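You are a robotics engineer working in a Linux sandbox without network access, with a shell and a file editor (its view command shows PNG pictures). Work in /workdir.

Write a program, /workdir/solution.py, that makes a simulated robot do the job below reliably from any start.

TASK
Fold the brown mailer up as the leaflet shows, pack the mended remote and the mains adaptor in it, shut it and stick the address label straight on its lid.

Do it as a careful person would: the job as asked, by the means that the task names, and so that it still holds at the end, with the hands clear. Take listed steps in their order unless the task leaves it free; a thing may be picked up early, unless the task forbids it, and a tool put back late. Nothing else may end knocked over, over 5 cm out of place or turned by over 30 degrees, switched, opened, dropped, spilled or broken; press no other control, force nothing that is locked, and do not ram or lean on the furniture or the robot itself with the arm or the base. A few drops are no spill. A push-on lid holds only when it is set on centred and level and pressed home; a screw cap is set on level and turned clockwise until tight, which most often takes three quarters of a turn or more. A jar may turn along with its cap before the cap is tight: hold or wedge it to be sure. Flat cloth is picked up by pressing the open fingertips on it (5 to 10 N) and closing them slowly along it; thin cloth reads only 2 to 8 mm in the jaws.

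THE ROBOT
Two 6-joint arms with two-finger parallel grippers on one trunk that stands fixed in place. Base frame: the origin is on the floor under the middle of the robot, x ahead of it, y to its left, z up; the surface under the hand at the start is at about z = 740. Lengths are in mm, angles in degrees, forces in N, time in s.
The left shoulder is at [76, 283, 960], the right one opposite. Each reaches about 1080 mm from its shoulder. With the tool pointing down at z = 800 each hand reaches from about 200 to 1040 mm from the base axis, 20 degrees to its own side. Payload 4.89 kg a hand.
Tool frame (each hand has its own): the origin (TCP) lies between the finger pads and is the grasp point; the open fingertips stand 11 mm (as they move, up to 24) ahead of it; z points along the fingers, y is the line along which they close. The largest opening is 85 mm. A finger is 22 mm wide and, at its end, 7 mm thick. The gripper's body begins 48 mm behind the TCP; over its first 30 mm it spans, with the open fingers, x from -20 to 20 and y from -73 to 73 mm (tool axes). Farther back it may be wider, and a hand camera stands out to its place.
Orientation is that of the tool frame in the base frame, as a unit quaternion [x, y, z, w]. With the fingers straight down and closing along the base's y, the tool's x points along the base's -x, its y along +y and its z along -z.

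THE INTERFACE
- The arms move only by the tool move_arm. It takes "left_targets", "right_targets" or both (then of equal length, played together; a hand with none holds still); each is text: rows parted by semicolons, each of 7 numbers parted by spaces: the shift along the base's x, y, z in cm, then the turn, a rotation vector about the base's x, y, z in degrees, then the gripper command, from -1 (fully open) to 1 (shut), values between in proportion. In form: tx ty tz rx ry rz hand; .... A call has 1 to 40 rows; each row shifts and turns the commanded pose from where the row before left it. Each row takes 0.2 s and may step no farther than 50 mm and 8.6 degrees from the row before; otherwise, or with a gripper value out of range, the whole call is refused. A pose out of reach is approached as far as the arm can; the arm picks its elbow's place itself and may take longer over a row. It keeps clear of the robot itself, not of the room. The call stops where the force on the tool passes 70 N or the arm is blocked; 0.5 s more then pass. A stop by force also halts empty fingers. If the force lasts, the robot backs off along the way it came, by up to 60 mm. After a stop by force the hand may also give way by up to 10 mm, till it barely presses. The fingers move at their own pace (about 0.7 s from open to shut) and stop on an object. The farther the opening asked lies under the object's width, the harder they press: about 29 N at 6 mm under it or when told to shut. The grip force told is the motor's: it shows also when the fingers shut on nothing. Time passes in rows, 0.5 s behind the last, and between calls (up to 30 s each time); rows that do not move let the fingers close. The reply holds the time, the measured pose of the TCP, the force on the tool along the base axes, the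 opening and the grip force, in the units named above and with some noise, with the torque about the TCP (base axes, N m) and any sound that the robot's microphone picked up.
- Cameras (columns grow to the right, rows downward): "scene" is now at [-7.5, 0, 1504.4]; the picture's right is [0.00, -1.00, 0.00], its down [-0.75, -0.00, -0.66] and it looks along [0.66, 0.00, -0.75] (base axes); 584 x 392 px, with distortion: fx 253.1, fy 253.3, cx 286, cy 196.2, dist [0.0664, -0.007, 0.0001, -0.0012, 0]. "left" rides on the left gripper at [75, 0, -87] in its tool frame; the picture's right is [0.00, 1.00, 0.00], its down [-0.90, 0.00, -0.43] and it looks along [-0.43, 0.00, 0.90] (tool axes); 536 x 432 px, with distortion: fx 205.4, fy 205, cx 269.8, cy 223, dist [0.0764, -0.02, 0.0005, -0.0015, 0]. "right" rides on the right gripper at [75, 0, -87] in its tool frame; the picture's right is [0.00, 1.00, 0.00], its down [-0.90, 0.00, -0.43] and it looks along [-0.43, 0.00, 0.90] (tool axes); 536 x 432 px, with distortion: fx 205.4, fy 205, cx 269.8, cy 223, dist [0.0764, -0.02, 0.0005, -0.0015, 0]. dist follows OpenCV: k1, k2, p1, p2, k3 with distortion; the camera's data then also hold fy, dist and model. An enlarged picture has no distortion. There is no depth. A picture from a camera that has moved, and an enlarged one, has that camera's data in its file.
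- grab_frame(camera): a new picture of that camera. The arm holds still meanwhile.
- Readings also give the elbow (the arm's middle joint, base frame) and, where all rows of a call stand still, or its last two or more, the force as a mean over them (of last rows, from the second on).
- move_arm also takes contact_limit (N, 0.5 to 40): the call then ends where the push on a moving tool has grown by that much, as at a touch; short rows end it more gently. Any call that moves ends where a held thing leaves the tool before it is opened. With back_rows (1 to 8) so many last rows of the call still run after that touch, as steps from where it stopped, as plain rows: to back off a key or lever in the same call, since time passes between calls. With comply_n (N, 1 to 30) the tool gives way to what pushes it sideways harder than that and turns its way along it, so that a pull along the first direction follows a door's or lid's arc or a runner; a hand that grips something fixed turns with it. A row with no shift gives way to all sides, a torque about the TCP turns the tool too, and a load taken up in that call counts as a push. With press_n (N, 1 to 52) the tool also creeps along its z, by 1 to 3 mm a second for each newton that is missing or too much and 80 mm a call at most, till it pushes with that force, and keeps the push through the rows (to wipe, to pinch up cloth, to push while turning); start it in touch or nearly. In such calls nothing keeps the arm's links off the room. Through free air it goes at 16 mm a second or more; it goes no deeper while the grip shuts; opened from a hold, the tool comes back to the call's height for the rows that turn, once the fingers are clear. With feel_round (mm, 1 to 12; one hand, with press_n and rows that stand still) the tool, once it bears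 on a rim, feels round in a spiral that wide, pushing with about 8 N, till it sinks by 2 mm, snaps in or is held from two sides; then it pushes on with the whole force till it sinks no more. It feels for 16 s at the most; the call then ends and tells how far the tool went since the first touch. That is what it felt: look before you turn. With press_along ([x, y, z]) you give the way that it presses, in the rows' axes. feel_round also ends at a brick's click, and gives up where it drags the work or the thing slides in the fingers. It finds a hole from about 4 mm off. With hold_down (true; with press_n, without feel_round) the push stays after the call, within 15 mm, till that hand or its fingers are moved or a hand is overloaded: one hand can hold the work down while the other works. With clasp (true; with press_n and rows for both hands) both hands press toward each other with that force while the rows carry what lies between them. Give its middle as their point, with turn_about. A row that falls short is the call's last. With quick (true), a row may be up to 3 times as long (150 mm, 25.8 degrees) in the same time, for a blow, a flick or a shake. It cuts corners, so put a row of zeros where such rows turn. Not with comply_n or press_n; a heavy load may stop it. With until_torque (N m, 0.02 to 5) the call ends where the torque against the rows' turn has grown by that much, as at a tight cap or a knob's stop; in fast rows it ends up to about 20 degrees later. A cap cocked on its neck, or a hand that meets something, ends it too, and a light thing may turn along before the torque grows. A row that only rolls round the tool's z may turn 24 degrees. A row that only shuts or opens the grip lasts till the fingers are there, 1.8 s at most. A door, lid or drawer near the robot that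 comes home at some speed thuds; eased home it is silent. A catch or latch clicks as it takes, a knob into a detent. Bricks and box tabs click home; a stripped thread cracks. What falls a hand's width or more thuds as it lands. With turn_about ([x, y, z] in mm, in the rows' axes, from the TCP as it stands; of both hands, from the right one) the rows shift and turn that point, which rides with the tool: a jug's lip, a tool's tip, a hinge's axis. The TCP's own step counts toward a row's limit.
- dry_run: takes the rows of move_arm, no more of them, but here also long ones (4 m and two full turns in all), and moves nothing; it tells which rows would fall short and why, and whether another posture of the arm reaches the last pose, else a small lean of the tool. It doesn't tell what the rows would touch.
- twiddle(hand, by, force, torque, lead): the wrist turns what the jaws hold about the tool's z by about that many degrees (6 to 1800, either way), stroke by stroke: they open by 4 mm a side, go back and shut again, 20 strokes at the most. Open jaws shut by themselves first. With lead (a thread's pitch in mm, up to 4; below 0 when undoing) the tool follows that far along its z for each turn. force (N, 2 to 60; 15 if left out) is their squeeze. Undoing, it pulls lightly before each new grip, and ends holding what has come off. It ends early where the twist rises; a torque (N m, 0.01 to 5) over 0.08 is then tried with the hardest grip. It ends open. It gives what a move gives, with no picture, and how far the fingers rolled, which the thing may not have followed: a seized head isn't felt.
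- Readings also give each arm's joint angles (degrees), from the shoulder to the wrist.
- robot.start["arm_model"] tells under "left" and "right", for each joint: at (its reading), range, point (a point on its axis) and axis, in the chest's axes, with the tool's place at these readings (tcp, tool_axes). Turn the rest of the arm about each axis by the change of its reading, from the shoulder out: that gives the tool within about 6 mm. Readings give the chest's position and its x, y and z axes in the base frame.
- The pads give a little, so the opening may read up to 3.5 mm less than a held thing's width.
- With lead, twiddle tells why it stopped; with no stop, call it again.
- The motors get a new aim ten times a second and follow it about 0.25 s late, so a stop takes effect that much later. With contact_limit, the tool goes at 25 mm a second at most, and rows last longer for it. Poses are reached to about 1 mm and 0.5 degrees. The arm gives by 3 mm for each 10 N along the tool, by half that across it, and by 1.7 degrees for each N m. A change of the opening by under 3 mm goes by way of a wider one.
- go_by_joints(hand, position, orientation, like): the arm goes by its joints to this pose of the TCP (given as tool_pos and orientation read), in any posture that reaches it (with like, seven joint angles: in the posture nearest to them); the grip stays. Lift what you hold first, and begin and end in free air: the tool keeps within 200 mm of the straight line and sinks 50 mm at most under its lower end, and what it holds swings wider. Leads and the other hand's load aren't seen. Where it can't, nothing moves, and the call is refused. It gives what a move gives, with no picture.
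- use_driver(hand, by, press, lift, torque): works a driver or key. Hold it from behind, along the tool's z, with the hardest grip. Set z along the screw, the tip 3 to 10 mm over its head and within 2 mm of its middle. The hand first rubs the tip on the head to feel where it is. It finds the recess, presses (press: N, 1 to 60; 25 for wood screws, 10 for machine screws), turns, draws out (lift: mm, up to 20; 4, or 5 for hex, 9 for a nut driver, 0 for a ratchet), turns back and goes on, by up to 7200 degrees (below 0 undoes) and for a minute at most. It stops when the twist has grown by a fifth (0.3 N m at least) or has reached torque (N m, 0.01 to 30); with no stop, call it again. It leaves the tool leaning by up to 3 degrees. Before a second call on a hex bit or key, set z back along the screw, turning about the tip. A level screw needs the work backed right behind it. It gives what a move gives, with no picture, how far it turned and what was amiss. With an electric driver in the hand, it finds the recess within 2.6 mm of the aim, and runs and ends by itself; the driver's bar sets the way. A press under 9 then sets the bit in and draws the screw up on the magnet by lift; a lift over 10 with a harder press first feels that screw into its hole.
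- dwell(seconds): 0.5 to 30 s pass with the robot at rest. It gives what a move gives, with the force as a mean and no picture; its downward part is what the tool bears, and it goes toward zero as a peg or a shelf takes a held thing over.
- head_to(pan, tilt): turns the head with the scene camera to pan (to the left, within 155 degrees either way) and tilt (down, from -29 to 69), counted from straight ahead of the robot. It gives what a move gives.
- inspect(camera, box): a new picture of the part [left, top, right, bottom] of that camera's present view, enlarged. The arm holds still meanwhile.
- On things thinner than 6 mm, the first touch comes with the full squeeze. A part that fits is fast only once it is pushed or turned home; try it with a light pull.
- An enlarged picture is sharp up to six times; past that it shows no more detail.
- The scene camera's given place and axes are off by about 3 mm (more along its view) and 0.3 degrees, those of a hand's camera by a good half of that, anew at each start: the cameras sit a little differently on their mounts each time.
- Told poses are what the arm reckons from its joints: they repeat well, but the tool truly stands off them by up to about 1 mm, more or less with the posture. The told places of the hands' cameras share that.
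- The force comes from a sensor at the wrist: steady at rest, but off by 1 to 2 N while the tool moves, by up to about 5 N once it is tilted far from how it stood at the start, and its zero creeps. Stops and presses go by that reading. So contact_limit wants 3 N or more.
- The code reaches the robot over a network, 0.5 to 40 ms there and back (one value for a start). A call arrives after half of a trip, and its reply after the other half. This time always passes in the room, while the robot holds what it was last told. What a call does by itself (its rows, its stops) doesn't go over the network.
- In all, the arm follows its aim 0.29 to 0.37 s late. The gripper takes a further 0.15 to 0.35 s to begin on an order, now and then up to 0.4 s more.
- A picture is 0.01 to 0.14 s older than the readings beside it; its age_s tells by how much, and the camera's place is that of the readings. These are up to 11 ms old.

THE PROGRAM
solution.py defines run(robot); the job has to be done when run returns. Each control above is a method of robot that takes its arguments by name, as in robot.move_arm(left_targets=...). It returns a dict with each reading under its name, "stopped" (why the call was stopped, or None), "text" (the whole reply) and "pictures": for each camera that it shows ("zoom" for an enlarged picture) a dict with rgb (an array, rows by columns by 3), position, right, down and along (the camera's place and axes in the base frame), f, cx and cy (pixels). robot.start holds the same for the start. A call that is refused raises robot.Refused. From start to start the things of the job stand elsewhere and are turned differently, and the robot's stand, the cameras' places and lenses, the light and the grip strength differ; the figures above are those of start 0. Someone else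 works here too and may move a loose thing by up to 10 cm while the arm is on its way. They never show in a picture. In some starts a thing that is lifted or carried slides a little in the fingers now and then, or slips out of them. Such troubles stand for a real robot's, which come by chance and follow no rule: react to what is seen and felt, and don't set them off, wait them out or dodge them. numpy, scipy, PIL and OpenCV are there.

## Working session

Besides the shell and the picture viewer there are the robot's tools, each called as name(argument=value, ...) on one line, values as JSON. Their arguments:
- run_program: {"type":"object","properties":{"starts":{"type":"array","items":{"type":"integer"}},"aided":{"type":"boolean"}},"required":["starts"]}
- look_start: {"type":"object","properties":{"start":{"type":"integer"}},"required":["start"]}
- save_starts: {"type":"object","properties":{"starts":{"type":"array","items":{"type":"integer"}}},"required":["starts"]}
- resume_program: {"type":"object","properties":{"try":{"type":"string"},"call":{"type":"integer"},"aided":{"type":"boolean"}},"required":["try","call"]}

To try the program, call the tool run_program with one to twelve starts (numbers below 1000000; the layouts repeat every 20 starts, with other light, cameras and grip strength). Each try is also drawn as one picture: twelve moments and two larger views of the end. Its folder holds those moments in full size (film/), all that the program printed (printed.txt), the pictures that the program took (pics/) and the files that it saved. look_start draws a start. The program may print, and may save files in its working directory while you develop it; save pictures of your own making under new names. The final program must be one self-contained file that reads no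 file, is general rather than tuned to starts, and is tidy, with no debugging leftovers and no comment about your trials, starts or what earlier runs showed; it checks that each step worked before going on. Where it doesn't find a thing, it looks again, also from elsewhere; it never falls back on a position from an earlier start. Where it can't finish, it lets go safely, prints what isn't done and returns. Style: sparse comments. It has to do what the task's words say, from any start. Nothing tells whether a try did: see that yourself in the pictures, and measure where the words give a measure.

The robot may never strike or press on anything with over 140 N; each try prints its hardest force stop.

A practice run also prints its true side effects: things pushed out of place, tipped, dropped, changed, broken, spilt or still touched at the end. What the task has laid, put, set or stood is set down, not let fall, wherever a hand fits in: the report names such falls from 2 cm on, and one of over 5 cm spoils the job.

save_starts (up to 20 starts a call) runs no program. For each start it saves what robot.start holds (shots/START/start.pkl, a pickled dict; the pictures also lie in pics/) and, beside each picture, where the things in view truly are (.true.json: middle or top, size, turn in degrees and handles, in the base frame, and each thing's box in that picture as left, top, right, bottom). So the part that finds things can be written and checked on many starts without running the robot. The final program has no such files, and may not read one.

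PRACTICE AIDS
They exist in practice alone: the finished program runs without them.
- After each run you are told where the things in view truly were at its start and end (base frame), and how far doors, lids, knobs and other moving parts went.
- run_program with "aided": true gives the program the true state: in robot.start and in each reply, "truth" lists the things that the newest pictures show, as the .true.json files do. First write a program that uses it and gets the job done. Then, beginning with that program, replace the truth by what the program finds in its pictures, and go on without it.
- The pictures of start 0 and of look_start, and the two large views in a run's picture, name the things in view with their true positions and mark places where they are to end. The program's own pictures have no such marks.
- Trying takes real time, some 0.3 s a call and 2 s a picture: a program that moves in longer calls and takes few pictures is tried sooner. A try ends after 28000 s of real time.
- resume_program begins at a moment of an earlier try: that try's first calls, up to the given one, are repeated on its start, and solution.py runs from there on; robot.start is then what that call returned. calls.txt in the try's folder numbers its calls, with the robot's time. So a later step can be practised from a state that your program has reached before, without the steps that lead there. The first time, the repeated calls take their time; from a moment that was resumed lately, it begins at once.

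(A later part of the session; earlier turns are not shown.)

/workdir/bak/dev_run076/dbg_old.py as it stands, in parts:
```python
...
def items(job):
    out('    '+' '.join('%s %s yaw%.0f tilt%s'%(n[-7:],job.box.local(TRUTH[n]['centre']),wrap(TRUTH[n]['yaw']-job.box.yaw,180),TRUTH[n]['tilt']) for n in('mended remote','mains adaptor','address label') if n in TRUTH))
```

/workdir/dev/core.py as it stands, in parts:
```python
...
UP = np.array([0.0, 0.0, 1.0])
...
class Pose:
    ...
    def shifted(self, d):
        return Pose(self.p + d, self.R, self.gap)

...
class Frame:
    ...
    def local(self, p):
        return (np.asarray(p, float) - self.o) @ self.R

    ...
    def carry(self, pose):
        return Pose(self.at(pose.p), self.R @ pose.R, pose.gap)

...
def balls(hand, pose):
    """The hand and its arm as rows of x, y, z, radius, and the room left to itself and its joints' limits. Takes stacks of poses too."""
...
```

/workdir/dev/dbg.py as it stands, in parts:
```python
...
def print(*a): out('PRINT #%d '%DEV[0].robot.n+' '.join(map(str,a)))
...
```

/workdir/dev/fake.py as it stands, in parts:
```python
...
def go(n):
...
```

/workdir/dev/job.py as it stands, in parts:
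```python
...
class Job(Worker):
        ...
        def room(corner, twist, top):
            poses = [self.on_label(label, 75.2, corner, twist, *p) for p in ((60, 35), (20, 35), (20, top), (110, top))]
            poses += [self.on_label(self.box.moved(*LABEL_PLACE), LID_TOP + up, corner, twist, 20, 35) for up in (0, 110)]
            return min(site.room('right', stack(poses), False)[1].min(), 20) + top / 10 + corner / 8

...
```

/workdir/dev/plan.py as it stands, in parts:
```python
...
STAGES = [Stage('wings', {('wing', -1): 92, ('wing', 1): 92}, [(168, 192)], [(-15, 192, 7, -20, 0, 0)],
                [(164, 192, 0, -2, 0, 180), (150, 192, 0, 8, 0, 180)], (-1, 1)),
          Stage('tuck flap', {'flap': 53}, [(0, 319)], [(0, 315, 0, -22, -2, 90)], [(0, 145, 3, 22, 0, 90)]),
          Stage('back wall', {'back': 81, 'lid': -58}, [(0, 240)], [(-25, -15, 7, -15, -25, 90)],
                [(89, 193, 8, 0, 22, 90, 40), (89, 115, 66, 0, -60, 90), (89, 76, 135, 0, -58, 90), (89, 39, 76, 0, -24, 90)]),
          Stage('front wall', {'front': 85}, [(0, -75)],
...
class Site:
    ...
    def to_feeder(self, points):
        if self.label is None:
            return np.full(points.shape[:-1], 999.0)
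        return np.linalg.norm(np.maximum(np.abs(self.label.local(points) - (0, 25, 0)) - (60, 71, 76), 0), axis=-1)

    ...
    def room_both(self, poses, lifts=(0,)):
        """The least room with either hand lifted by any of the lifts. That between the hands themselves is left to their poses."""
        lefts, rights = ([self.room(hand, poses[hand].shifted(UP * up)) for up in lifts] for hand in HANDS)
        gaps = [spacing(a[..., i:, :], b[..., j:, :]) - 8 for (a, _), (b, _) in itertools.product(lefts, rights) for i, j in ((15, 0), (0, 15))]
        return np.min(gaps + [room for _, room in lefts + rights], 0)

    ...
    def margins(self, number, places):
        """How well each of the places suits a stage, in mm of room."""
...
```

```bash
cd /workdir/dev; cat > t31.py <<'E'
from fake import *
import fake
job,f=go(1)
E
grep -n "def arrange" -A32 work.py; sed -n 135,250p work.py
```

```text
    def over(self, pose, height):
        tip = pose.p[2] + pose.R[2, 2] * tip_reach(pose.gap)
        return pose.shifted(UP * max(0.0, TABLE_Z + height - tip))

    def rise(self, hands, height):
        arms = self.arms
        if self.holder and self.holder[0] in hands:
            self.let_up()
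        paths = {h: self.over(arms.aim[h], height) for h in hands}
        paths = {h: pose for h, pose in paths.items() if pose.p[2] > arms.aim[h].p[2] + 1}
        try:
            if paths:
                arms.move(paths)
        except Balk:
            for h, pose in paths.items():
                with contextlib.suppress(Balk):
                    arms.move({h: pose})
        for h in paths:
            arms.sync(h)

    def aside(self, hand, other):
        """A resting pose, clear of the other hand's pose."""
        outward = -SIDE[hand]
        poses = [Frame(*SHOULDER[hand][:2], TABLE_Z, outward * a).pose((380, 0, 320), attitude()) for a in range(0, 61, 12)]
        shapes, room = self.site.room(hand, stack(poses))
        return poses[np.argmax(2 * np.minimum(room, 25) + np.minimum(spacing(shapes, balls(HAND[outward], other)[0]), 170) / 4)]

    def alone(self, hand, pose):
        other = HAND[-SIDE[hand]]
        return {hand: pose, other: self.aside(other, pose)}

    def room_along(self, paths):
        poses = self.arms.spread({h: paths.get(h, [self.arms.aim[h]]) for h in HANDS}, 30.0)
        (a, left), (b, right) = (self.site.room(h, stack(poses[h])) for h in HANDS)
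        return np.min([left, right, spacing(a, b) - 8], 0)

    def travel(self, goals, height=None):
        """Brings the hands over their goals, above the things on the table and past each other."""
        arms, height = self.arms, height or self.safe()
        self.rise(goals, height)
        goals = {h: self.over(goal, height) for h, goal in goals.items()}
        ways = {}
        for h, goal in goals.items():
            now, rest = arms.aim[h], self.aside(h, arms.aim[HAND[-SIDE[h]]]).opened(goal.gap)
            ways[h] = [[goal]], [[goal, goal], [now, goal], [rest, goal], [self.over(now, 320), self.over(goal, 320)]]
        routes = [dict(zip(goals, paths)) for k in (0, 1) for paths in itertools.product(*(ways[h][k] for h in goals))]
        routes = [{h: path + [goals[h]] * (path[-1] is not goals[h]) for h, path in route.items()} for route in routes]
        best = -np.inf, None
        for route in routes:
            room = self.room_along(route)
            lack = room.min() - min(15, room[0] - 3, room[-1] - 3)
            if lack > best[0] and not arms.can(route):
                lack = min(lack, 0) - 25
            best = max(best, (lack, route), key=lambda pair: pair[0])
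            if lack >= 0:
                break
        if best[0] < -35:
            raise Trouble('the hands have no way past each other')
        if arms.move(best[1]):
            raise Slip('a hand was stopped on its way')

    def hold(self, hand, pose, newtons, brace=(0, 0)):
        """Pins the card down with a fingertip, braced against the push to come."""
        arms = self.arms
        arms.settle(hand, pose.shifted(UP * 8), 10)
        zero = arms.force(hand)
        arms.move({hand: pose.shifted(-UP * 1.5)}, 5)
        self.holder = hand, arms.tip(hand)
        self.bear(hand, UP * newtons - self.box.R @ vec(*brace, 0), (0.7, 1), zero)
        if (arms.force(hand) - zero)[2] < newtons / 3:
            raise Slip('the finger found no card to hold')
        arms.pin(hand, newtons)
        self.follow()

    def bear(self, hand, force, shares, zero):
        """Leans on what the hand touches till it is pushed back with this force."""
        arms = self.arms
        for share in shares:
            miss = force * share - (arms.force(hand) - zero)
            arms.move({hand: arms.aim[hand].shifted(-miss * GIVE * (1, 1, 1.3))}, 3)

    def let_up(self):
        hand, self.holder, self.arms.pinned = self.holder[0], None, None
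        self.arms.move({hand: self.arms.aim[hand].shifted(UP * 22)}, 6)
        self.arms.sync(hand)

    def follow(self):
        """The card moves with the finger that holds it down."""
        hand, was = self.holder
        now = self.arms.tip(hand)
        self.box.o[:2] += (now - was)[:2]
        self.holder = hand, now

    def pinch(self, hand, what):
        self.arms.grip(hand, 0)
        if not 1.5 < self.arms.gap(hand) < 8:
            raise Slip('the fingers missed the ' + what)

    def let_go(self, hand, gap, back):
        self.arms.grip(hand, gap)
        self.arms.move({hand: self.arms.aim[hand].shifted(-self.arms.aim[hand].R[:, 2] * back)}, 15)

    def reach(self, grip, places, pressed):
        """Through how many of the places the hands can take the mailer in this grip, and how well."""
        site, poses = self.site, {h: stack([place.carry(pose) for place in places]) for h, pose in grip.items()}
        rooms = [site.room(h, pose)[1] for h, pose in poses.items()]
        if pressed:
            rooms += [site.chart.pick(site.inside, pose.p + 24 * pose.R[..., 2]) - 8 for pose in poses.values()]
            rooms += [site.room_both(poses, (0, 80)) + 4]
        room = np.minimum.accumulate(np.min(rooms, 0))
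        stroke = min(math.dist(pose.p[0], pose.p[-1]) for pose in poses.values()) * pressed
        return int((room > 3).sum()), room[room > 3].min(initial=25) + stroke / 4

    def tow(self, places):
        """Leads the mailer through the places by a raised panel, if there is one within reach."""
        arms, handles = self.arms, [(0, -62.5, 42, 0, -3, 0)] * self.is_open_box()
```

```bash
cd /workdir/dev; cat > t31.py <<'E'
from fake import *
import fake
old=Job.raise_back
def rb(self):
    s=self.site;print('margins',[round(float(s.margins(k,[self.box])[0]),1) for k in range(4)],s.table.local(self.box.o),self.box.yaw-s.table.yaw)
    for pair in STAGES[2].pairs:
        P={h:self.box.carry(p) for h,p in pair.items()}
        print([ (h,round(float(s.room(h,P[h])[1]),1),round(float(balls(h,P[h])[1]),1)) for h in P],s.room_both(P,(0,70)))
    p=self.box.carry(STAGES[2].pairs[0]['right'])
    for up in (0,20,40,70,100):
        q=p.shifted(UP*up);sh,r=s.room('right',q);print(up,r,balls('right',q)[1],(s.to_feeder(sh[:-8,:3])-sh[:-8,3]).min())
    raise SystemExit
Job.raise_back=rb
job,f=go(1)
E
timeout 100 python3 t31.py; grep -n "margins(" *.py | grep -v "^t[0-9]" | cut -c1-170; sed -n 420,480p job.py
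```

```text
margins [22.7, 17.1, 5.5, 16.7] [242. 214.   0.] -58.40759828015402
[('left', 54.3, 75.3), ('right', 13.9, 13.9)] 5.45145861207709
[('left', 54.3, 75.3), ('right', 31.0, 112.3)] 30.992385837878373
[('left', 54.3, 75.3), ('right', 105.1, 112.5)] 38.85542735345604
[('left', 54.3, 75.3), ('right', 129.1, 196.8)] 54.299661243302126
0 13.938726869674042 13.938726869674042 99.57636617449539
20 12.129467834954198 12.129467834954198 102.5046315490649
40 9.825492313804261 9.825492313804261 108.42252576444977
70 5.45145861207709 5.45145861207709 122.06224912530925
100 -0.008102452420985173 -0.008102452420985173 139.65048234216144
plan.py:116:    def margins(self, number, places):
plan.py:146:        margins = np.array([self.margins(k, places) for k in range(number, len(STAGES))])
work.py:424:        if number and site.margins(number, [self.box])[0] >= (-10 if self.is_shut() else 4):
work.py:435:            if off < 12 or off < 30 and min(site.margins(k, [self.box])[0] for k in stages) > 10:
work.py:438:        if site.margins(number, [self.box])[0] < 0:
            raise Trouble('the label lies askew')

    def steps(self):
        return [(0, 'crease the right wing', self.crease_wing, 1), (0, 'crease the left wing', self.crease_wing, -1),
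                (1, 'crease the tuck flap', self.crease_flap), (2, 'raise the back wall', self.raise_back),
                (3, 'raise the front wall', self.raise_front), (4, 'lock the right side', self.fold_side, 1),
                (5, 'lock the left side', self.fold_side, -1), (6, 'pack the remote', self.pack, 'remote'),
                (6, 'pack the adaptor', self.pack, 'adaptor'), (6, 'shut the lid', self.shut_lid),
                (6, 'stick the label on', self.stick_label), (6, 'press the label down', self.press_label)]

    def attempt(self, stage, what, step, *args):
        for tried in range(8):
            try:
                if tried:
                    self.recover()
                if not (self.corner or self.laid or self.load and step == self.pack):
                    self.make_room(stage)
                return step(*args)
            except Slip as slip:
                print('Trying again to %s: %s.' % (what, slip))
        raise Trouble('it did not work in eight tries')


def run(robot):
    job = Job(robot)
    steps = job.steps()
    try:
        job.survey()
        while steps:
            job.attempt(*steps[0])
            steps.pop(0)
    except (Trouble, Slip, robot.Refused) as trouble:
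        print('Stopped: %s. Not done: %s.' % (trouble, ', '.join(step[1] for step in steps)))
        job.give_up()
```

```bash
cd /workdir/dev; ./mk.sh; python3 unused.py; rm -rf ../bak/dev_run084; mkdir -p ../bak/dev_run084; cp core.py see.py find.py plan.py work.py job.py ../solution.py ../bak/dev_run084/
```

```text
1720 ../solution.py
undefined set()
longest [144, 144, 144, 144, 145, 146, 146, 147, 147, 149, 150, 150]
[]
```

run_program(starts=[220,221,223,205,206,208,210,214,216,217,219,233])

```text
start 220: the program ran to its end; ended at 1099 s after 595 calls; force stops 1, the hardest at 70 N; side effects: none; picture: runs/084_start220/film.png
truly, at the start (base frame, mm): brown mailer middle [606.0, 53.0, 741.0], turned -104.0 degrees; mended remote middle [622.0, 327.0, 748.0], turned -84.0 degrees; brown mailer inside top [610.0, 52.0, 743.0], turned -104.0 degrees; mains adaptor middle [760.0, 282.0, 751.0], turned -24.0 degrees; address label middle [665.0, -315.0, 815.0], turned -101.0 degrees; label feeder middle [701.0, -322.0, 777.0], turned -101.0 degrees; brown mailer left front ear middle [548.0, 195.0, 741.0], turned to -0.0 degrees (shut 90.0, open 0.0); brown mailer left inner wall middle [655.0, 252.0, 741.0], turned to 0.0 degrees (shut 90.0, open 0.0); brown mailer left wall top middle [647.0, 217.0, 741.0], turned to 0.0 degrees (shut 90.0, open 0.0); brown mailer left outer wall middle [638.0, 183.0, 741.0], turned to -0.0 degrees (shut 90.0, open 0.0); brown mailer right back ear middle [663.0, -89.0, 741.0], turned to 0.0 degrees (shut 90.0, open 0.0); brown mailer right inner wall middle [556.0, -146.0, 741.0], turned to 0.0 degrees (shut 90.0, open 0.0); brown mailer right lid wing middle [755.0, -101.0, 741.0],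 turned to 0.0 degrees (shut 90.0, open 0.0); brown mailer right wall top middle [565.0, -111.0, 741.0], turned to 0.0 degrees (shut 90.0, open 0.0); brown mailer right outer wall middle [573.0, -77.0, 741.0], turned to -0.0 degrees (shut 90.0, open 0.0); brown mailer front wall middle [517.0, 75.0, 741.0], turned to 0.0 degrees (shut 90.0, open 0.0)
truly, at the end (base frame, mm): brown mailer middle [606.0, -42.0, 741.0], turned -101.0 degrees; address label middle [605.0, -59.0, 806.0], turned -100.0 degrees; brown mailer left wall top middle [624.0, 54.0, 807.0], turned to 84.7 degrees (shut 90.0, open 0.0); brown mailer right wall top middle [588.0, -138.0, 807.0], turned to 79.2 degrees (shut 90.0, open 0.0); brown mailer left lid wing middle [623.0, 45.0, 780.0], turned to 93.3 degrees (shut 90.0, open 0.0); brown mailer lid middle [607.0, -42.0, 804.0], turned to 91.3 degrees (shut 90.0, open 0.0); brown mailer left inner wall middle [624.0, 51.0, 775.0], turned to 94.6 degrees (shut 90.0, open 0.0); brown mailer left outer wall middle [625.0, 58.0, 774.0], turned to 89.6 degrees (shut 90.0, open 0.0); brown mailer right lid wing middle [590.0, -130.0, 780.0], turned to 89.3 degrees (shut 90.0, open 0.0); brown mailer left front ear middle [590.0, 61.0, 775.0], turned to 89.5 degrees (shut 90.0, open 0.0); brown mailer right inner wall middle [589.0, -134.0, 776.0], turned to 100.1 degrees (shut 90.0, open 0.0); brown mailer right outer wall middle [587.0, -141.0, 774.0], turned to 89.7 degrees (shut 90.0, open 0.0); brown mailer right front ear middle [554.0, -131.0, 775.0], turned to 89.5 degrees (shut 90.0, open 0.0); brown mailer back wall middle [664.0, -52.0, 774.0], turned to 91.1 degrees (shut 90.0, open 0.0); label feeder middle [701.0, -322.0, 777.0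], turned -101.0 degrees; brown mailer tuck flap middle [551.0, -31.0, 773.0], turned to 88.2 degrees (shut 90.0, open 0.0)
truly, parts that move: brown mailer left front ear turns from 90 (shut) to 0 (open) degrees: -0 at the start, -13.1 to 150 on the way, 89.5 at the end; brown mailer left inner wall turns from 90 (shut) to 0 (open) degrees: 0 at the start, -0.1 to 110.2 on the way, 94.6 at the end; brown mailer left wall top turns from 90 (shut) to 0 (open) degrees: 0 at the start, 0 to 92.7 on the way, 84.7 at the end; brown mailer left outer wall turns from 90 (shut) to 0 (open) degrees: -0 at the start, -0.1 to 90.3 on the way, 89.6 at the end; brown mailer right back ear turns from 90 (shut) to 0 (open) degrees: 0 at the start, -57.4 to 150 on the way, 89.5 at the end; brown mailer right inner wall turns from 90 (shut) to 0 (open) degrees: 0 at the start, -0.2 to 110.5 on the way, 100.1 at the end; brown mailer right lid wing turns from 90 (shut) to 0 (open) degrees: 0 at the start, 0 to 160.5 on the way, 89.3 at the end; brown mailer right wall top turns from 90 (shut) to 0 (open) degrees: 0 at the start, -0.2 to 86.7 on the way, 79.2 at the end

start 221: the program ran to its end; ended at 1261 s after 683 calls; force stops 1, the hardest at 70 N; side effects: none; picture: runs/084_start221/film.png
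truly, at the start (base frame, mm): brown mailer middle [626.0, 85.0, 741.0], turned -51.0 degrees; mended remote middle [556.0, 398.0, 748.0], turned -31.0 degrees; brown mailer inside top [629.0, 87.0, 743.0], turned -51.0 degrees; mains adaptor middle [365.0, 296.0, 751.0], turned -59.0 degrees; address label middle [869.0, -36.0, 815.0], turned -62.0 degrees; brown mailer front wall middle [555.0, 27.0, 741.0], turned to 0.0 degrees (shut 90.0, open 0.0); brown mailer right front ear middle [634.0, -68.0, 741.0], turned to -0.0 degrees (shut 90.0, open 0.0); brown mailer right outer wall middle [710.0, -19.0, 741.0], turned to -0.0 degrees (shut 90.0, open 0.0); brown mailer right wall top middle [732.0, -47.0, 741.0], turned to 0.0 degrees (shut 90.0, open 0.0); brown mailer left front ear middle [478.0, 124.0, 741.0], turned to -0.0 degrees (shut 90.0, open 0.0); brown mailer right inner wall middle [755.0, -74.0, 741.0], turned to 0.0 degrees (shut 90.0, open 0.0); brown mailer back wall middle [697.0, 143.0, 741.0], turned to -0.0 degrees (shut 90.0, open 0.0); brown mailer left outer wall middle [542.0, 189.0, 741.0], turned to -0.0 degrees (shut 90.0, open 0.0); brown mailer right back ear middle [774.0, 46.0, 741.0], turned to 0.0 degrees (shut 90.0, open 0.0); brown mailer left wall top middle [519.0, 217.0, 741.0], turned to 0.0 degrees (shut 90.0, open 0.0); brown mailer left back ear middle [618.0, 238.0, 741.0], turned to 0.0 degrees (shut 90.0, open 0.0)
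truly, at the end (base frame, mm): address label middle [540.0, 105.0, 806.0], turned -104.0 degrees; brown mailer left wall top middle [566.0, 220.0, 807.0], turned to 86.4 degrees (shut 90.0, open 0.0); brown mailer lid middle [542.0, 125.0, 804.0], turned to 91.1 degrees (shut 90.0, open 0.0); brown mailer left front ear middle [532.0, 229.0, 775.0], turned to 89.5 degrees (shut 90.0, open 0.0); brown mailer front wall middle [482.0, 141.0, 774.0], turned to 85.5 degrees (shut 90.0, open 0.0); brown mailer tuck flap middle [487.0, 139.0, 773.0], turned to 88.4 degrees (shut 90.0, open 0.0); brown mailer left inner wall middle [565.0, 216.0, 775.0], turned to 93.0 degrees (shut 90.0, open 0.0); brown mailer right wall top middle [517.0, 31.0, 807.0], turned to 82.0 degrees (shut 90.0, open 0.0); brown mailer left outer wall middle [567.0, 223.0, 774.0], turned to 89.6 degrees (shut 90.0, open 0.0); brown mailer back wall middle [598.0, 111.0, 774.0], turned to 91.2 degrees (shut 90.0, open 0.0); brown mailer right lid wing middle [520.0, 38.0, 780.0], turned to 90.0 degrees (shut 90.0, open 0.0); brown mailer right inner wall middle [518.0, 34.0, 775.0], turned to 97.3 degrees (shut 90.0, open 0.0); brown mailer right outer wall middle [517.0, 28.0, 774.0], turned to 89.6 degrees (shut 90.0, open 0.0); brown mailer right front ear middle [483.0, 40.0, 775.0], turned to 89.5 degrees (shut 90.0, open 0.0); label feeder middle [902.0, -19.0, 777.0], turned -62.0 degrees
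truly, parts that move: brown mailer front wall turns from 90 (shut) to 0 (open) degrees: 0 at the start, 0 to 144.4 on the way, 85.5 at the end; brown mailer right front ear turns from 90 (shut) to 0 (open) degrees: -0 at the start, -22.1 to 150.5 on the way, 89.5 at the end; brown mailer right outer wall turns from 90 (shut) to 0 (open) degrees: -0 at the start, -0 to 90.1 on the way, 89.6 at the end; brown mailer right wall top turns from 90 (shut) to 0 (open) degrees: 0 at the start, -0.9 to 83.5 on the way, 82 at the end; brown mailer left front ear turns from 90 (shut) to 0 (open) degrees: -0 at the start, -22.1 to 150.3 on the way, 89.5 at the end; brown mailer right inner wall turns from 90 (shut) to 0 (open) degrees: 0 at the start, 0 to 112.1 on the way, 97.3 at the end; brown mailer back wall turns from 90 (shut) to 0 (open) degrees: -0 at the start, -0.1 to 152.9 on the way, 91.2 at the end; brown mailer left outer wall turns from 90 (shut) to 0 (open) degrees: -0 at the start, -0.1 to 90.3 on the way, 89.6 at the end

start 223: the program ran to its end; ended at 1249 s after 664 calls; force stops 0; side effects: none; picture: runs/084_start223/film.png
truly, at the start (base frame, mm): brown mailer middle [406.0, -357.0, 741.0], turned -128.0 degrees; mended remote middle [281.0, -109.0, 748.0], turned 95.0 degrees; brown mailer inside top [409.0, -359.0, 743.0], turned -128.0 degrees; mains adaptor middle [654.0, -196.0, 751.0], turned 176.0 degrees; address label middle [394.0, -762.0, 815.0], turned -55.0 degrees; brown mailer right back ear middle [402.0, -510.0, 741.0], turned to 0.0 degrees (shut 90.0, open 0.0); brown mailer right lid wing middle [481.0, -558.0, 741.0], turned to 0.0 degrees (shut 90.0, open 0.0); brown mailer right outer wall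 middle [325.0, -463.0, 741.0], turned to -0.0 degrees (shut 90.0, open 0.0); brown mailer right wall top middle [303.0, -491.0, 741.0], turned to 0.0 degrees (shut 90.0, open 0.0); brown mailer back wall middle [479.0, -413.0, 741.0], turned to -0.0 degrees (shut 90.0, open 0.0); brown mailer right inner wall middle [281.0, -519.0, 741.0], turned to 0.0 degrees (shut 90.0, open 0.0); brown mailer lid middle [550.0, -468.0, 741.0], turned to -0.0 degrees (shut 90.0, open 0.0); label feeder middle [425.0, -741.0, 777.0], turned -55.0 degrees; brown mailer right front ear middle [259.0, -400.0, 741.0], turned to -0.0 degrees (shut 90.0, open 0.0); brown mailer tuck flap middle [618.0, -520.0, 741.0], turned to -0.0 degrees (shut 90.0, open 0.0); brown mailer left inner wall middle [531.0, -195.0, 741.0], turned to 0.0 degrees (shut 90.0, open 0.0)
truly, at the end (base frame, mm): address label middle [414.0, -242.0, 806.0], turned -150.0 degrees; brown mailer left wall top middle [514.0, -182.0, 807.0], turned to 86.3 degrees (shut 90.0, open 0.0); brown mailer lid middle [430.0, -231.0, 804.0], turned to 91.6 degrees (shut 90.0, open 0.0); brown mailer left front ear middle [497.0, -151.0, 774.0], turned to 89.5 degrees (shut 90.0, open 0.0); brown mailer front wall middle [399.0, -177.0, 774.0], turned to 86.0 degrees (shut 90.0, open 0.0); brown mailer tuck flap middle [401.0, -181.0, 773.0], turned to 87.9 degrees (shut 90.0, open 0.0); brown mailer right wall top middle [345.0, -279.0, 807.0], turned to 86.0 degrees (shut 90.0, open 0.0); brown mailer left inner wall middle [511.0, -183.0, 775.0], turned to 93.1 degrees (shut 90.0, open 0.0); brown mailer left outer wall middle [517.0, -180.0, 774.0], turned to 89.6 degrees (shut 90.0, open 0.0); brown mailer back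 wall middle [458.0, -281.0, 774.0], turned to 90.7 degrees (shut 90.0, open 0.0); brown mailer right lid wing middle [352.0, -276.0, 780.0], turned to 90.0 degrees (shut 90.0, open 0.0); brown mailer right inner wall middle [348.0, -277.0, 775.0], turned to 93.3 degrees (shut 90.0, open 0.0); brown mailer right outer wall middle [342.0, -280.0, 774.0], turned to 89.6 degrees (shut 90.0, open 0.0); brown mailer right front ear middle [327.0, -248.0, 774.0], turned to 89.5 degrees (shut 90.0, open 0.0); label feeder middle [425.0, -741.0, 777.0], turned -55.0 degrees
truly, parts that move: brown mailer right back ear turns from 90 (shut) to 0 (open) degrees: 0 at the start, -63.2 to 150.8 on the way, 89.5 at the end; brown mailer right lid wing turns from 90 (shut) to 0 (open) degrees: 0 at the start, 0 to 161.2 on the way, 90 at the end; brown mailer right outer wall turns from 90 (shut) to 0 (open) degrees: -0 at the start, -0 to 90.3 on the way, 89.6 at the end; brown mailer right wall top turns from 90 (shut) to 0 (open) degrees: 0 at the start, -0.1 to 91.5 on the way, 86 at the end; brown mailer back wall turns from 90 (shut) to 0 (open) degrees: -0 at the start, -0.1 to 156.5 on the way, 90.7 at the end; brown mailer right inner wall turns from 90 (shut) to 0 (open) degrees: 0 at the start, 0 to 110.7 on the way, 93.3 at the end; brown mailer lid turns from 90 (shut) to 0 (open) degrees: -0 at the start, -110.8 to 96.1 on the way, 91.6 at the end; brown mailer right front ear turns from 90 (shut) to 0 (open) degrees: -0 at the start, -21.5 to 151.1 on the way, 89.5 at the end

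start 205: the program ran to its end; ended at 1236 s after 642 calls; force stops 0; side effects: none; picture: runs/084_start205/film.png
truly, at the start (base frame, mm): brown mailer middle [558.0, 63.0, 741.0], turned -50.0 degrees; mended remote middle [373.0, 256.0, 748.0], turned -43.0 degrees; brown mailer inside top [561.0, 66.0, 743.0], turned -50.0 degrees; mains adaptor middle [519.0, 354.0, 751.0], turned -106.0 degrees; address label middle [874.0, -186.0, 815.0], turned -24.0 degrees; brown mailer right inner wall middle [689.0, -94.0, 741.0], turned to 0.0 degrees (shut 90.0, open 0.0); brown mailer right front ear middle [568.0, -90.0, 741.0], turned to -0.0 degrees (shut 90.0, open 0.0); brown mailer right wall top middle [667.0, -67.0, 741.0], turned to 0.0 degrees (shut 90.0, open 0.0); brown mailer right outer wall middle [644.0, -39.0, 741.0], turned to -0.0 degrees (shut 90.0, open 0.0); brown mailer left lid wing middle [625.0, 267.0, 741.0], turned to 0.0 degrees (shut 90.0, open 0.0); label feeder middle [889.0, -152.0, 777.0], turned -24.0 degrees; brown mailer left back ear middle [548.0, 216.0, 741.0], turned to 0.0 degrees (shut 90.0, open 0.0); brown mailer right back ear middle [707.0, 26.0, 741.0], turned to 0.0 degrees (shut 90.0, open 0.0); brown mailer tuck flap middle [763.0, 235.0, 741.0], turned to -0.0 degrees (shut 90.0, open 0.0); brown mailer lid middle [697.0, 179.0, 741.0], turned to -0.0 degrees (shut 90.0, open 0.0); brown mailer front wall middle [488.0, 4.0, 741.0], turned to 0.0 degrees (shut 90.0, open 0.0)
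truly, at the end (base frame, mm): address label middle [582.0, 23.0, 806.0], turned -105.0 degrees; brown mailer left wall top middle [606.0, 137.0, 807.0], turned to 86.1 degrees (shut 90.0, open 0.0); brown mailer lid middle [583.0, 42.0, 804.0], turned to 91.2 degrees (shut 90.0, open 0.0); brown mailer left front ear middle [572.0, 145.0, 775.0], turned to 89.5 degrees (shut 90.0, open 0.0); brown mailer front wall middle [523.0, 57.0, 774.0], turned to 85.7 degrees (shut 90.0, open 0.0); brown mailer tuck flap middle [528.0, 56.0, 773.0], turned to 88.4 degrees (shut 90.0, open 0.0); brown mailer left inner wall middle [605.0, 133.0, 775.0], turned to 93.3 degrees (shut 90.0, open 0.0); brown mailer right wall top middle [559.0, -53.0, 807.0], turned to 89.0 degrees (shut 90.0, open 0.0); brown mailer left outer wall middle [607.0, 140.0, 774.0], turned to 89.6 degrees (shut 90.0, open 0.0); brown mailer back wall middle [639.0, 28.0, 774.0], turned to 91.2 degrees (shut 90.0, open 0.0); brown mailer right lid wing middle [562.0, -45.0, 780.0], turned to 89.5 degrees (shut 90.0, open 0.0); brown mailer right inner wall middle [560.0, -49.0, 775.0], turned to 90.4 degrees (shut 90.0, open 0.0); brown mailer right outer wall middle [559.0, -56.0, 774.0], turned to 89.6 degrees (shut 90.0, open 0.0); brown mailer right front ear middle [525.0, -44.0, 775.0], turned to 89.5 degrees (shut 90.0, open 0.0); label feeder middle [889.0, -152.0, 777.0], turned -24.0 degrees; leaflet middle [1068.0, -14.0, 882.0], turned -50.0 degrees
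truly, parts that move: brown mailer right inner wall turns from 90 (shut) to 0 (open) degrees: 0 at the start, -0.1 to 110.7 on the way, 90.4 at the end; brown mailer right front ear turns from 90 (shut) to 0 (open) degrees: -0 at the start, -23.6 to 150.6 on the way, 89.5 at the end; brown mailer right wall top turns from 90 (shut) to 0 (open) degrees: 0 at the start, 0 to 92.5 on the way, 89 at the end; brown mailer right outer wall turns from 90 (shut) to 0 (open) degrees: -0 at the start, -0.1 to 90.4 on the way, 89.6 at the end; brown mailer left lid wing turns from 90 (shut) to 0 (open) degrees: 0 at the start, 0 to 159.9 on the way, 94.2 at the end; brown mailer left back ear turns from 90 (shut) to 0 (open) degrees: 0 at the start, -63.6 to 150.4 on the way, 89.5 at the end; brown mailer right back ear turns from 90 (shut) to 0 (open) degrees: 0 at the start, -63.6 to 149.9 on the way, 89.5 at the end; brown mailer tuck flap turns from 90 (shut) to 0 (open) degrees: -0 at the start, -0 to 94.3 on the way, 88.4 at the end
Trying again to crease the right wing: the remote is not where it was.

start 206: the program ran to its end; ended at 1226 s after 655 calls; force stops 1, the hardest at 70 N; side effects: none; picture: runs/084_start206/film.png
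truly, at the start (base frame, mm): brown mailer middle [600.0, -42.0, 741.0], turned -60.0 degrees; mended remote middle [404.0, 143.0, 748.0], turned 122.0 degrees; brown mailer inside top [604.0, -40.0, 743.0], turned -60.0 degrees; mains adaptor middle [584.0, 263.0, 751.0], turned 78.0 degrees; address label middle [891.0, -183.0, 815.0], turned -51.0 degrees; brown mailer left lid wing middle [701.0, 147.0, 741.0], turned to 0.0 degrees (shut 90.0, open 0.0); brown mailer right inner wall middle [703.0, -219.0, 741.0], turned to 0.0 degrees (shut 90.0, open 0.0); brown mailer right wall top middle [686.0, -189.0, 741.0], turned to 0.0 degrees (shut 90.0, open 0.0); brown mailer right outer wall middle [668.0, -158.0, 741.0], turned to 0.0 degrees (shut 90.0, open 0.0); brown mailer right front ear middle [585.0, -195.0, 741.0], turned to -0.0 degrees (shut 90.0, open 0.0); brown mailer left back ear middle [616.0, 110.0, 741.0], turned to 0.0 degrees (shut 90.0, open 0.0); brown mailer right back ear middle [741.0, -104.0, 741.0], turned to 0.0 degrees (shut 90.0, open 0.0); brown mailer left inner wall middle [498.0, 135.0, 741.0], turned to -0.0 degrees (shut 90.0, open 0.0); brown mailer left wall top middle [515.0, 104.0, 741.0], turned to -0.0 degrees (shut 90.0, open 0.0); brown mailer lid middle [757.0, 49.0, 741.0], turned to -0.0 degrees (shut 90.0, open 0.0); brown mailer tuck flap middle [832.0, 92.0, 741.0], turned to -0.0 degrees (shut 90.0, open 0.0)
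truly, at the end (base frame, mm): brown mailer middle [545.0, -14.0, 741.0], turned -65.0 degrees; address label middle [556.0, -33.0, 806.0], turned -65.0 degrees; brown mailer left wall top middle [503.0, 74.0, 807.0], turned to 84.0 degrees (shut 90.0, open 0.0); brown mailer right wall top middle [587.0, -103.0, 807.0], turned to 82.8 degrees (shut 90.0, open 0.0); brown mailer left lid wing middle [508.0, 65.0, 780.0], turned to 93.9 degrees (shut 90.0, open 0.0); brown mailer lid middle [545.0, -14.0, 804.0], turned to 91.2 degrees (shut 90.0, open 0.0); brown mailer left inner wall middle [505.0, 70.0, 775.0], turned to 95.3 degrees (shut 90.0, open 0.0); brown mailer left outer wall middle [502.0, 77.0, 774.0], turned to 89.6 degrees (shut 90.0, open 0.0); brown mailer left front ear middle [471.0, 59.0, 775.0], turned to 89.5 degrees (shut 90.0, open 0.0); brown mailer right lid wing middle [584.0, -95.0, 780.0], turned to 90.1 degrees (shut 90.0, open 0.0); brown mailer right inner wall middle [585.0, -99.0, 775.0], turned to 96.5 degrees (shut 90.0, open 0.0); brown mailer right outer wall middle [588.0, -106.0, 774.0], turned to 89.6 degrees (shut 90.0, open 0.0); brown mailer right front ear middle [555.0, -118.0, 775.0], turned to 89.5 degrees (shut 90.0, open 0.0); brown mailer back wall middle [598.0, 10.0, 774.0], turned to 91.1 degrees (shut 90.0, open 0.0); brown mailer tuck flap middle [494.0, -39.0, 773.0], turned to 88.3 degrees (shut 90.0, open 0.0); brown mailer front wall middle [489.0, -41.0, 774.0], turned to 84.9 degrees (shut 90.0, open 0.0)
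truly, parts that move: brown mailer left lid wing turns from 90 (shut) to 0 (open) degrees: 0 at the start, 0 to 160.3 on the way, 93.9 at the end; brown mailer right inner wall turns from 90 (shut) to 0 (open) degrees: 0 at the start, 0 to 107.2 on the way, 96.5 at the end; brown mailer right wall top turns from 90 (shut) to 0 (open) degrees: 0 at the start, -0.9 to 89.9 on the way, 82.8 at the end; brown mailer right outer wall turns from 90 (shut) to 0 (open) degrees: 0 at the start, -0.1 to 90 on the way, 89.6 at the end; brown mailer right front ear turns from 90 (shut) to 0 (open) degrees: -0 at the start, -19.5 to 150.7 on the way, 89.5 at the end; brown mailer left back ear turns from 90 (shut) to 0 (open) degrees: 0 at the start, -60.1 to 150.2 on the way, 89.5 at the end; brown mailer right back ear turns from 90 (shut) to 0 (open) degrees: 0 at the start, -60.1 to 150.5 on the way, 89.5 at the end; brown mailer left inner wall turns from 90 (shut) to 0 (open) degrees: -0 at the start, -0 to 109.8 on the way, 95.3 at the end
Trying again to crease the right wing: the fingers missed the middle of the adaptor.
Trying again to pack the remote: the remote is not where it was.

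start 208: the program ran to its end; ended at 1223 s after 665 calls; force stops 1, the hardest at 70 N; side effects: none; picture: runs/084_start208/film.png
truly, at the start (base frame, mm): brown mailer middle [694.0, -54.0, 741.0], turned -23.0 degrees; mended remote middle [385.0, 111.0, 748.0], turned 142.0 degrees; brown mailer inside top [696.0, -50.0, 743.0], turned -23.0 degrees; mains adaptor middle [551.0, 254.0, 751.0], turned -39.0 degrees; address label middle [863.0, -321.0, 815.0], turned -38.0 degrees; brown mailer left lid wing middle [662.0, 159.0, 741.0], turned to 0.0 degrees (shut 90.0, open 0.0); brown mailer left back ear middle [616.0, 78.0, 741.0], turned to 0.0 degrees (shut 90.0, open 0.0); brown mailer left inner wall middle [506.0, 27.0, 741.0], turned to 0.0 degrees (shut 90.0, open 0.0); brown mailer left wall top middle [538.0, 13.0, 741.0], turned to 0.0 degrees (shut 90.0, open 0.0); brown mailer right front ear middle [772.0, -185.0, 741.0], turned to -0.0 degrees (shut 90.0, open 0.0); label feeder middle [886.0, -292.0, 777.0], turned -38.0 degrees; brown mailer left outer wall middle [571.0, -1.0, 741.0], turned to -0.0 degrees (shut 90.0, open 0.0); brown mailer front wall middle [658.0, -137.0, 741.0], turned to 0.0 degrees (shut 90.0, open 0.0); brown mailer lid middle [766.0, 113.0, 741.0], turned to -0.0 degrees (shut 90.0, open 0.0); brown mailer back wall middle [730.0, 31.0, 741.0], turned to -0.0 degrees (shut 90.0, open 0.0); brown mailer right outer wall middle [817.0, -106.0, 741.0], turned to -0.0 degrees (shut 90.0, open 0.0)
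truly, at the end (base frame, mm): brown mailer middle [545.0, -2.0, 741.0], turned -75.0 degrees; address label middle [551.0, -20.0, 806.0], turned -75.0 degrees; brown mailer left wall top middle [520.0, 92.0, 807.0], turned to 85.2 degrees (shut 90.0, open 0.0); brown mailer right wall top middle [570.0, -97.0, 807.0], turned to 84.1 degrees (shut 90.0, open 0.0); brown mailer lid middle [545.0, -2.0, 804.0], turned to 91.2 degrees (shut 90.0, open 0.0); brown mailer left front ear middle [485.0, 83.0, 775.0], turned to 89.5 degrees (shut 90.0, open 0.0); brown mailer left inner wall middle [521.0, 88.0, 775.0], turned to 94.2 degrees (shut 90.0, open 0.0); brown mailer left outer wall middle [519.0, 95.0, 774.0], turned to 89.6 degrees (shut 90.0, open 0.0); brown mailer right lid wing middle [568.0, -89.0, 780.0], turned to 89.6 degrees (shut 90.0, open 0.0); brown mailer right inner wall middle [569.0, -93.0, 775.0], turned to 95.2 degrees (shut 90.0, open 0.0); brown mailer right outer wall middle [571.0, -100.0, 774.0], turned to 89.6 degrees (shut 90.0, open 0.0); brown mailer front wall middle [485.0, -18.0, 774.0], turned to 84.8 degrees (shut 90.0, open 0.0); brown mailer tuck flap middle [490.0, -17.0, 773.0], turned to 88.3 degrees (shut 90.0, open 0.0); brown mailer back wall middle [601.0, 13.0, 774.0], turned to 91.1 degrees (shut 90.0, open 0.0); brown mailer right front ear middle [535.0, -106.0, 775.0], turned to 89.5 degrees (shut 90.0, open 0.0); label feeder middle [886.0, -292.0, 777.0], turned -38.0 degrees
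truly, parts that move: brown mailer left lid wing turns from 90 (shut) to 0 (open) degrees: 0 at the start, 0 to 161 on the way, 94.8 at the end; brown mailer left back ear turns from 90 (shut) to 0 (open) degrees: 0 at the start, -61.5 to 150 on the way, 89.5 at the end; brown mailer left inner wall turns from 90 (shut) to 0 (open) degrees: 0 at the start, 0 to 110.4 on the way, 94.2 at the end; brown mailer left wall top turns from 90 (shut) to 0 (open) degrees: 0 at the start, -0.7 to 93.6 on the way, 85.2 at the end; brown mailer right front ear turns from 90 (shut) to 0 (open) degrees: -0 at the start, -24.2 to 149.8 on the way, 89.5 at the end; brown mailer left outer wall turns from 90 (shut) to 0 (open) degrees: -0 at the start, -0.1 to 90.4 on the way, 89.6 at the end; brown mailer front wall turns from 90 (shut) to 0 (open) degrees: 0 at the start, 0 to 145.2 on the way, 84.8 at the end; brown mailer lid turns from 90 (shut) to 0 (open) degrees: -0 at the start, -109.9 to 93.6 on the way, 91.2 at the end

start 210: the program ran to its end; ended at 1171 s after 625 calls; force stops 1, the hardest at 70 N; side effects: none; picture: runs/084_start210/film.png
truly, at the start (base frame, mm): brown mailer middle [554.0, 16.0, 741.0], turned -70.0 degrees; mended remote middle [372.0, 117.0, 748.0], turned 158.0 degrees; brown mailer inside top [558.0, 18.0, 743.0], turned -70.0 degrees; mains adaptor middle [628.0, 246.0, 751.0], turned 155.0 degrees; address label middle [910.0, -223.0, 815.0], turned -34.0 degrees; brown mailer left back ear middle [596.0, 164.0, 741.0], turned to 0.0 degrees (shut 90.0, open 0.0); brown mailer left lid wing middle [686.0, 186.0, 741.0], turned to 0.0 degrees (shut 90.0, open 0.0); brown mailer left inner wall middle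 [483.0, 208.0, 741.0], turned to 0.0 degrees (shut 90.0, open 0.0); brown mailer left wall top middle [495.0, 175.0, 741.0], turned to 0.0 degrees (shut 90.0, open 0.0); brown mailer left outer wall middle [508.0, 142.0, 741.0], turned to -0.0 degrees (shut 90.0, open 0.0); brown mailer right inner wall middle [624.0, -176.0, 741.0], turned to 0.0 degrees (shut 90.0, open 0.0); brown mailer right wall top middle [612.0, -143.0, 741.0], turned to 0.0 degrees (shut 90.0, open 0.0); brown mailer lid middle [724.0, 79.0, 741.0], turned to -0.0 degrees (shut 90.0, open 0.0); brown mailer back wall middle [640.0, 48.0, 741.0], turned to -0.0 degrees (shut 90.0, open 0.0); brown mailer right outer wall middle [600.0, -109.0, 741.0], turned to -0.0 degrees (shut 90.0, open 0.0); brown mailer right front ear middle [512.0, -131.0, 741.0], turned to -0.0 degrees (shut 90.0, open 0.0)
truly, at the end (base frame, mm): brown mailer middle [539.0, 10.0, 741.0], turned -77.0 degrees; address label middle [548.0, -6.0, 806.0], turned -76.0 degrees; brown mailer left wall top middle [517.0, 105.0, 807.0], turned to 87.2 degrees (shut 90.0, open 0.0); brown mailer right wall top middle [562.0, -85.0, 807.0], turned to 81.8 degrees (shut 90.0, open 0.0); brown mailer lid middle [540.0, 10.0, 804.0], turned to 91.8 degrees (shut 90.0, open 0.0); brown mailer left front ear middle [483.0, 97.0, 775.0], turned to 89.5 degrees (shut 90.0, open 0.0); brown mailer left inner wall middle [518.0, 102.0, 775.0], turned to 92.1 degrees (shut 90.0, open 0.0); brown mailer left outer wall middle [516.0, 109.0, 774.0], turned to 89.6 degrees (shut 90.0, open 0.0); brown mailer right lid wing middle [561.0, -77.0, 780.0], turned to 89.5 degrees (shut 90.0, open 0.0); brown mailer right inner wall middle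 [561.0, -81.0, 775.0], turned to 97.5 degrees (shut 90.0, open 0.0); brown mailer right outer wall middle [562.0, -88.0, 774.0], turned to 89.6 degrees (shut 90.0, open 0.0); brown mailer front wall middle [479.0, -4.0, 774.0], turned to 85.0 degrees (shut 90.0, open 0.0); brown mailer tuck flap middle [485.0, -3.0, 773.0], turned to 87.6 degrees (shut 90.0, open 0.0); brown mailer back wall middle [596.0, 23.0, 774.0], turned to 90.5 degrees (shut 90.0, open 0.0); brown mailer right front ear middle [527.0, -93.0, 775.0], turned to 89.5 degrees (shut 90.0, open 0.0); label feeder middle [931.0, -193.0, 777.0], turned -34.0 degrees
truly, parts that move: brown mailer left back ear turns from 90 (shut) to 0 (open) degrees: 0 at the start, -52.4 to 149.7 on the way, 89.5 at the end; brown mailer left lid wing turns from 90 (shut) to 0 (open) degrees: 0 at the start, 0 to 160.4 on the way, 94.1 at the end; brown mailer left inner wall turns from 90 (shut) to 0 (open) degrees: 0 at the start, 0 to 110.5 on the way, 92.1 at the end; brown mailer left wall top turns from 90 (shut) to 0 (open) degrees: 0 at the start, -0.4 to 94.5 on the way, 87.2 at the end; brown mailer left outer wall turns from 90 (shut) to 0 (open) degrees: -0 at the start, -0 to 90.4 on the way, 89.6 at the end; brown mailer right inner wall turns from 90 (shut) to 0 (open) degrees: 0 at the start, -0.1 to 115.8 on the way, 97.5 at the end; brown mailer right wall top turns from 90 (shut) to 0 (open) degrees: 0 at the start, 0 to 83 on the way, 81.8 at the end; brown mailer lid turns from 90 (shut) to 0 (open) degrees: -0 at the start, -107.3 to 96.5 on the way, 91.8 at the end

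start 214: the program ran to its end; ended at 1212 s after 658 calls; force stops 1, the hardest at 70 N; side effects: none; picture: runs/084_start214/film.png
truly, at the start (base frame, mm): brown mailer middle [559.0, 15.0, 741.0], turned -54.0 degrees; mended remote middle [369.0, 228.0, 748.0], turned -43.0 degrees; brown mailer inside top [562.0, 18.0, 743.0], turned -54.0 degrees; mains adaptor middle [545.0, 285.0, 751.0], turned -20.0 degrees; address label middle [869.0, -258.0, 815.0], turned -34.0 degrees; brown mailer right inner wall middle [678.0, -151.0, 741.0], turned to 0.0 degrees (shut 90.0, open 0.0); brown mailer right wall top middle [658.0, -122.0, 741.0], turned to 0.0 degrees (shut 90.0, open 0.0); brown mailer right front ear middle [558.0, -138.0, 741.0], turned to -0.0 degrees (shut 90.0, open 0.0); brown mailer right outer wall middle [637.0, -93.0, 741.0], turned to -0.0 degrees (shut 90.0, open 0.0); label feeder middle [889.0, -227.0, 777.0], turned -34.0 degrees; brown mailer left lid wing middle [640.0, 214.0, 741.0], turned to 0.0 degrees (shut 90.0, open 0.0); brown mailer left back ear middle [560.0, 169.0, 741.0], turned to 0.0 degrees (shut 90.0, open 0.0); brown mailer right back ear middle [704.0, -32.0, 741.0], turned to 0.0 degrees (shut 90.0, open 0.0); brown mailer left inner wall middle [439.0, 182.0, 741.0], turned to 0.0 degrees (shut 90.0, open 0.0); brown mailer left wall top middle [460.0, 153.0, 741.0], turned to 0.0 degrees (shut 90.0, open 0.0); brown mailer left outer wall middle [481.0, 124.0, 741.0], turned to -0.0 degrees (shut 90.0, open 0.0)
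truly, at the end (base frame, mm): brown mailer middle [580.0, -30.0, 741.0], turned -56.0 degrees; address label middle [596.0, -43.0, 806.0], turned -57.0 degrees; brown mailer left wall top middle [526.0, 51.0, 807.0], turned to 89.5 degrees (shut 90.0, open 0.0); brown mailer right wall top middle [634.0, -112.0, 807.0], turned to 87.5 degrees (shut 90.0, open 0.0); brown mailer left lid wing middle [532.0, 43.0, 780.0], turned to 94.0 degrees (shut 90.0, open 0.0); brown mailer lid middle [580.0, -30.0, 804.0], turned to 91.3 degrees (shut 90.0, open 0.0); brown mailer left outer wall middle [524.0, 54.0, 774.0], turned to 89.6 degrees (shut 90.0, open 0.0); brown mailer left inner wall middle [528.0, 48.0, 775.0], turned to 89.9 degrees (shut 90.0, open 0.0); brown mailer right lid wing middle [630.0, -104.0, 780.0], turned to 89.9 degrees (shut 90.0, open 0.0); brown mailer left front ear middle [496.0, 31.0, 775.0], turned to 89.5 degrees (shut 90.0, open 0.0); brown mailer right outer wall middle [636.0, -114.0, 774.0], turned to 89.6 degrees (shut 90.0, open 0.0); brown mailer right inner wall middle [632.0, -108.0, 775.0], turned to 91.9 degrees (shut 90.0, open 0.0); brown mailer right front ear middle [604.0, -131.0, 775.0], turned to 89.5 degrees (shut 90.0, open 0.0); brown mailer back wall middle [629.0, 2.0, 774.0], turned to 91.1 degrees (shut 90.0, open 0.0); brown mailer tuck flap middle [533.0, -61.0, 773.0], turned to 88.2 degrees (shut 90.0, open 0.0); brown mailer front wall middle [528.0, -65.0, 774.0], turned to 84.6 degrees (shut 90.0, open 0.0)
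truly, parts that move: brown mailer right inner wall turns from 90 (shut) to 0 (open) degrees: 0 at the start, -0.1 to 110.7 on the way, 91.9 at the end; brown mailer right wall top turns from 90 (shut) to 0 (open) degrees: 0 at the start, 0 to 92.2 on the way, 87.5 at the end; brown mailer right front ear turns from 90 (shut) to 0 (open) degrees: -0 at the start, -21.9 to 149.8 on the way, 89.5 at the end; brown mailer right outer wall turns from 90 (shut) to 0 (open) degrees: -0 at the start, -0.1 to 90.4 on the way, 89.6 at the end; brown mailer left lid wing turns from 90 (shut) to 0 (open) degrees: 0 at the start, 0 to 160.3 on the way, 94 at the end; brown mailer left back ear turns from 90 (shut) to 0 (open) degrees: 0 at the start, -62.2 to 149.5 on the way, 89.5 at the end; brown mailer right back ear turns from 90 (shut) to 0 (open) degrees: 0 at the start, -62.2 to 150 on the way, 89.5 at the end; brown mailer left inner wall turns from 90 (shut) to 0 (open) degrees: 0 at the start, 0 to 110.4 on the way, 89.9 at the end

start 216: the program ran to its end; ended at 1357 s after 728 calls; force stops 0; side effects: none; picture: runs/084_start216/film.png
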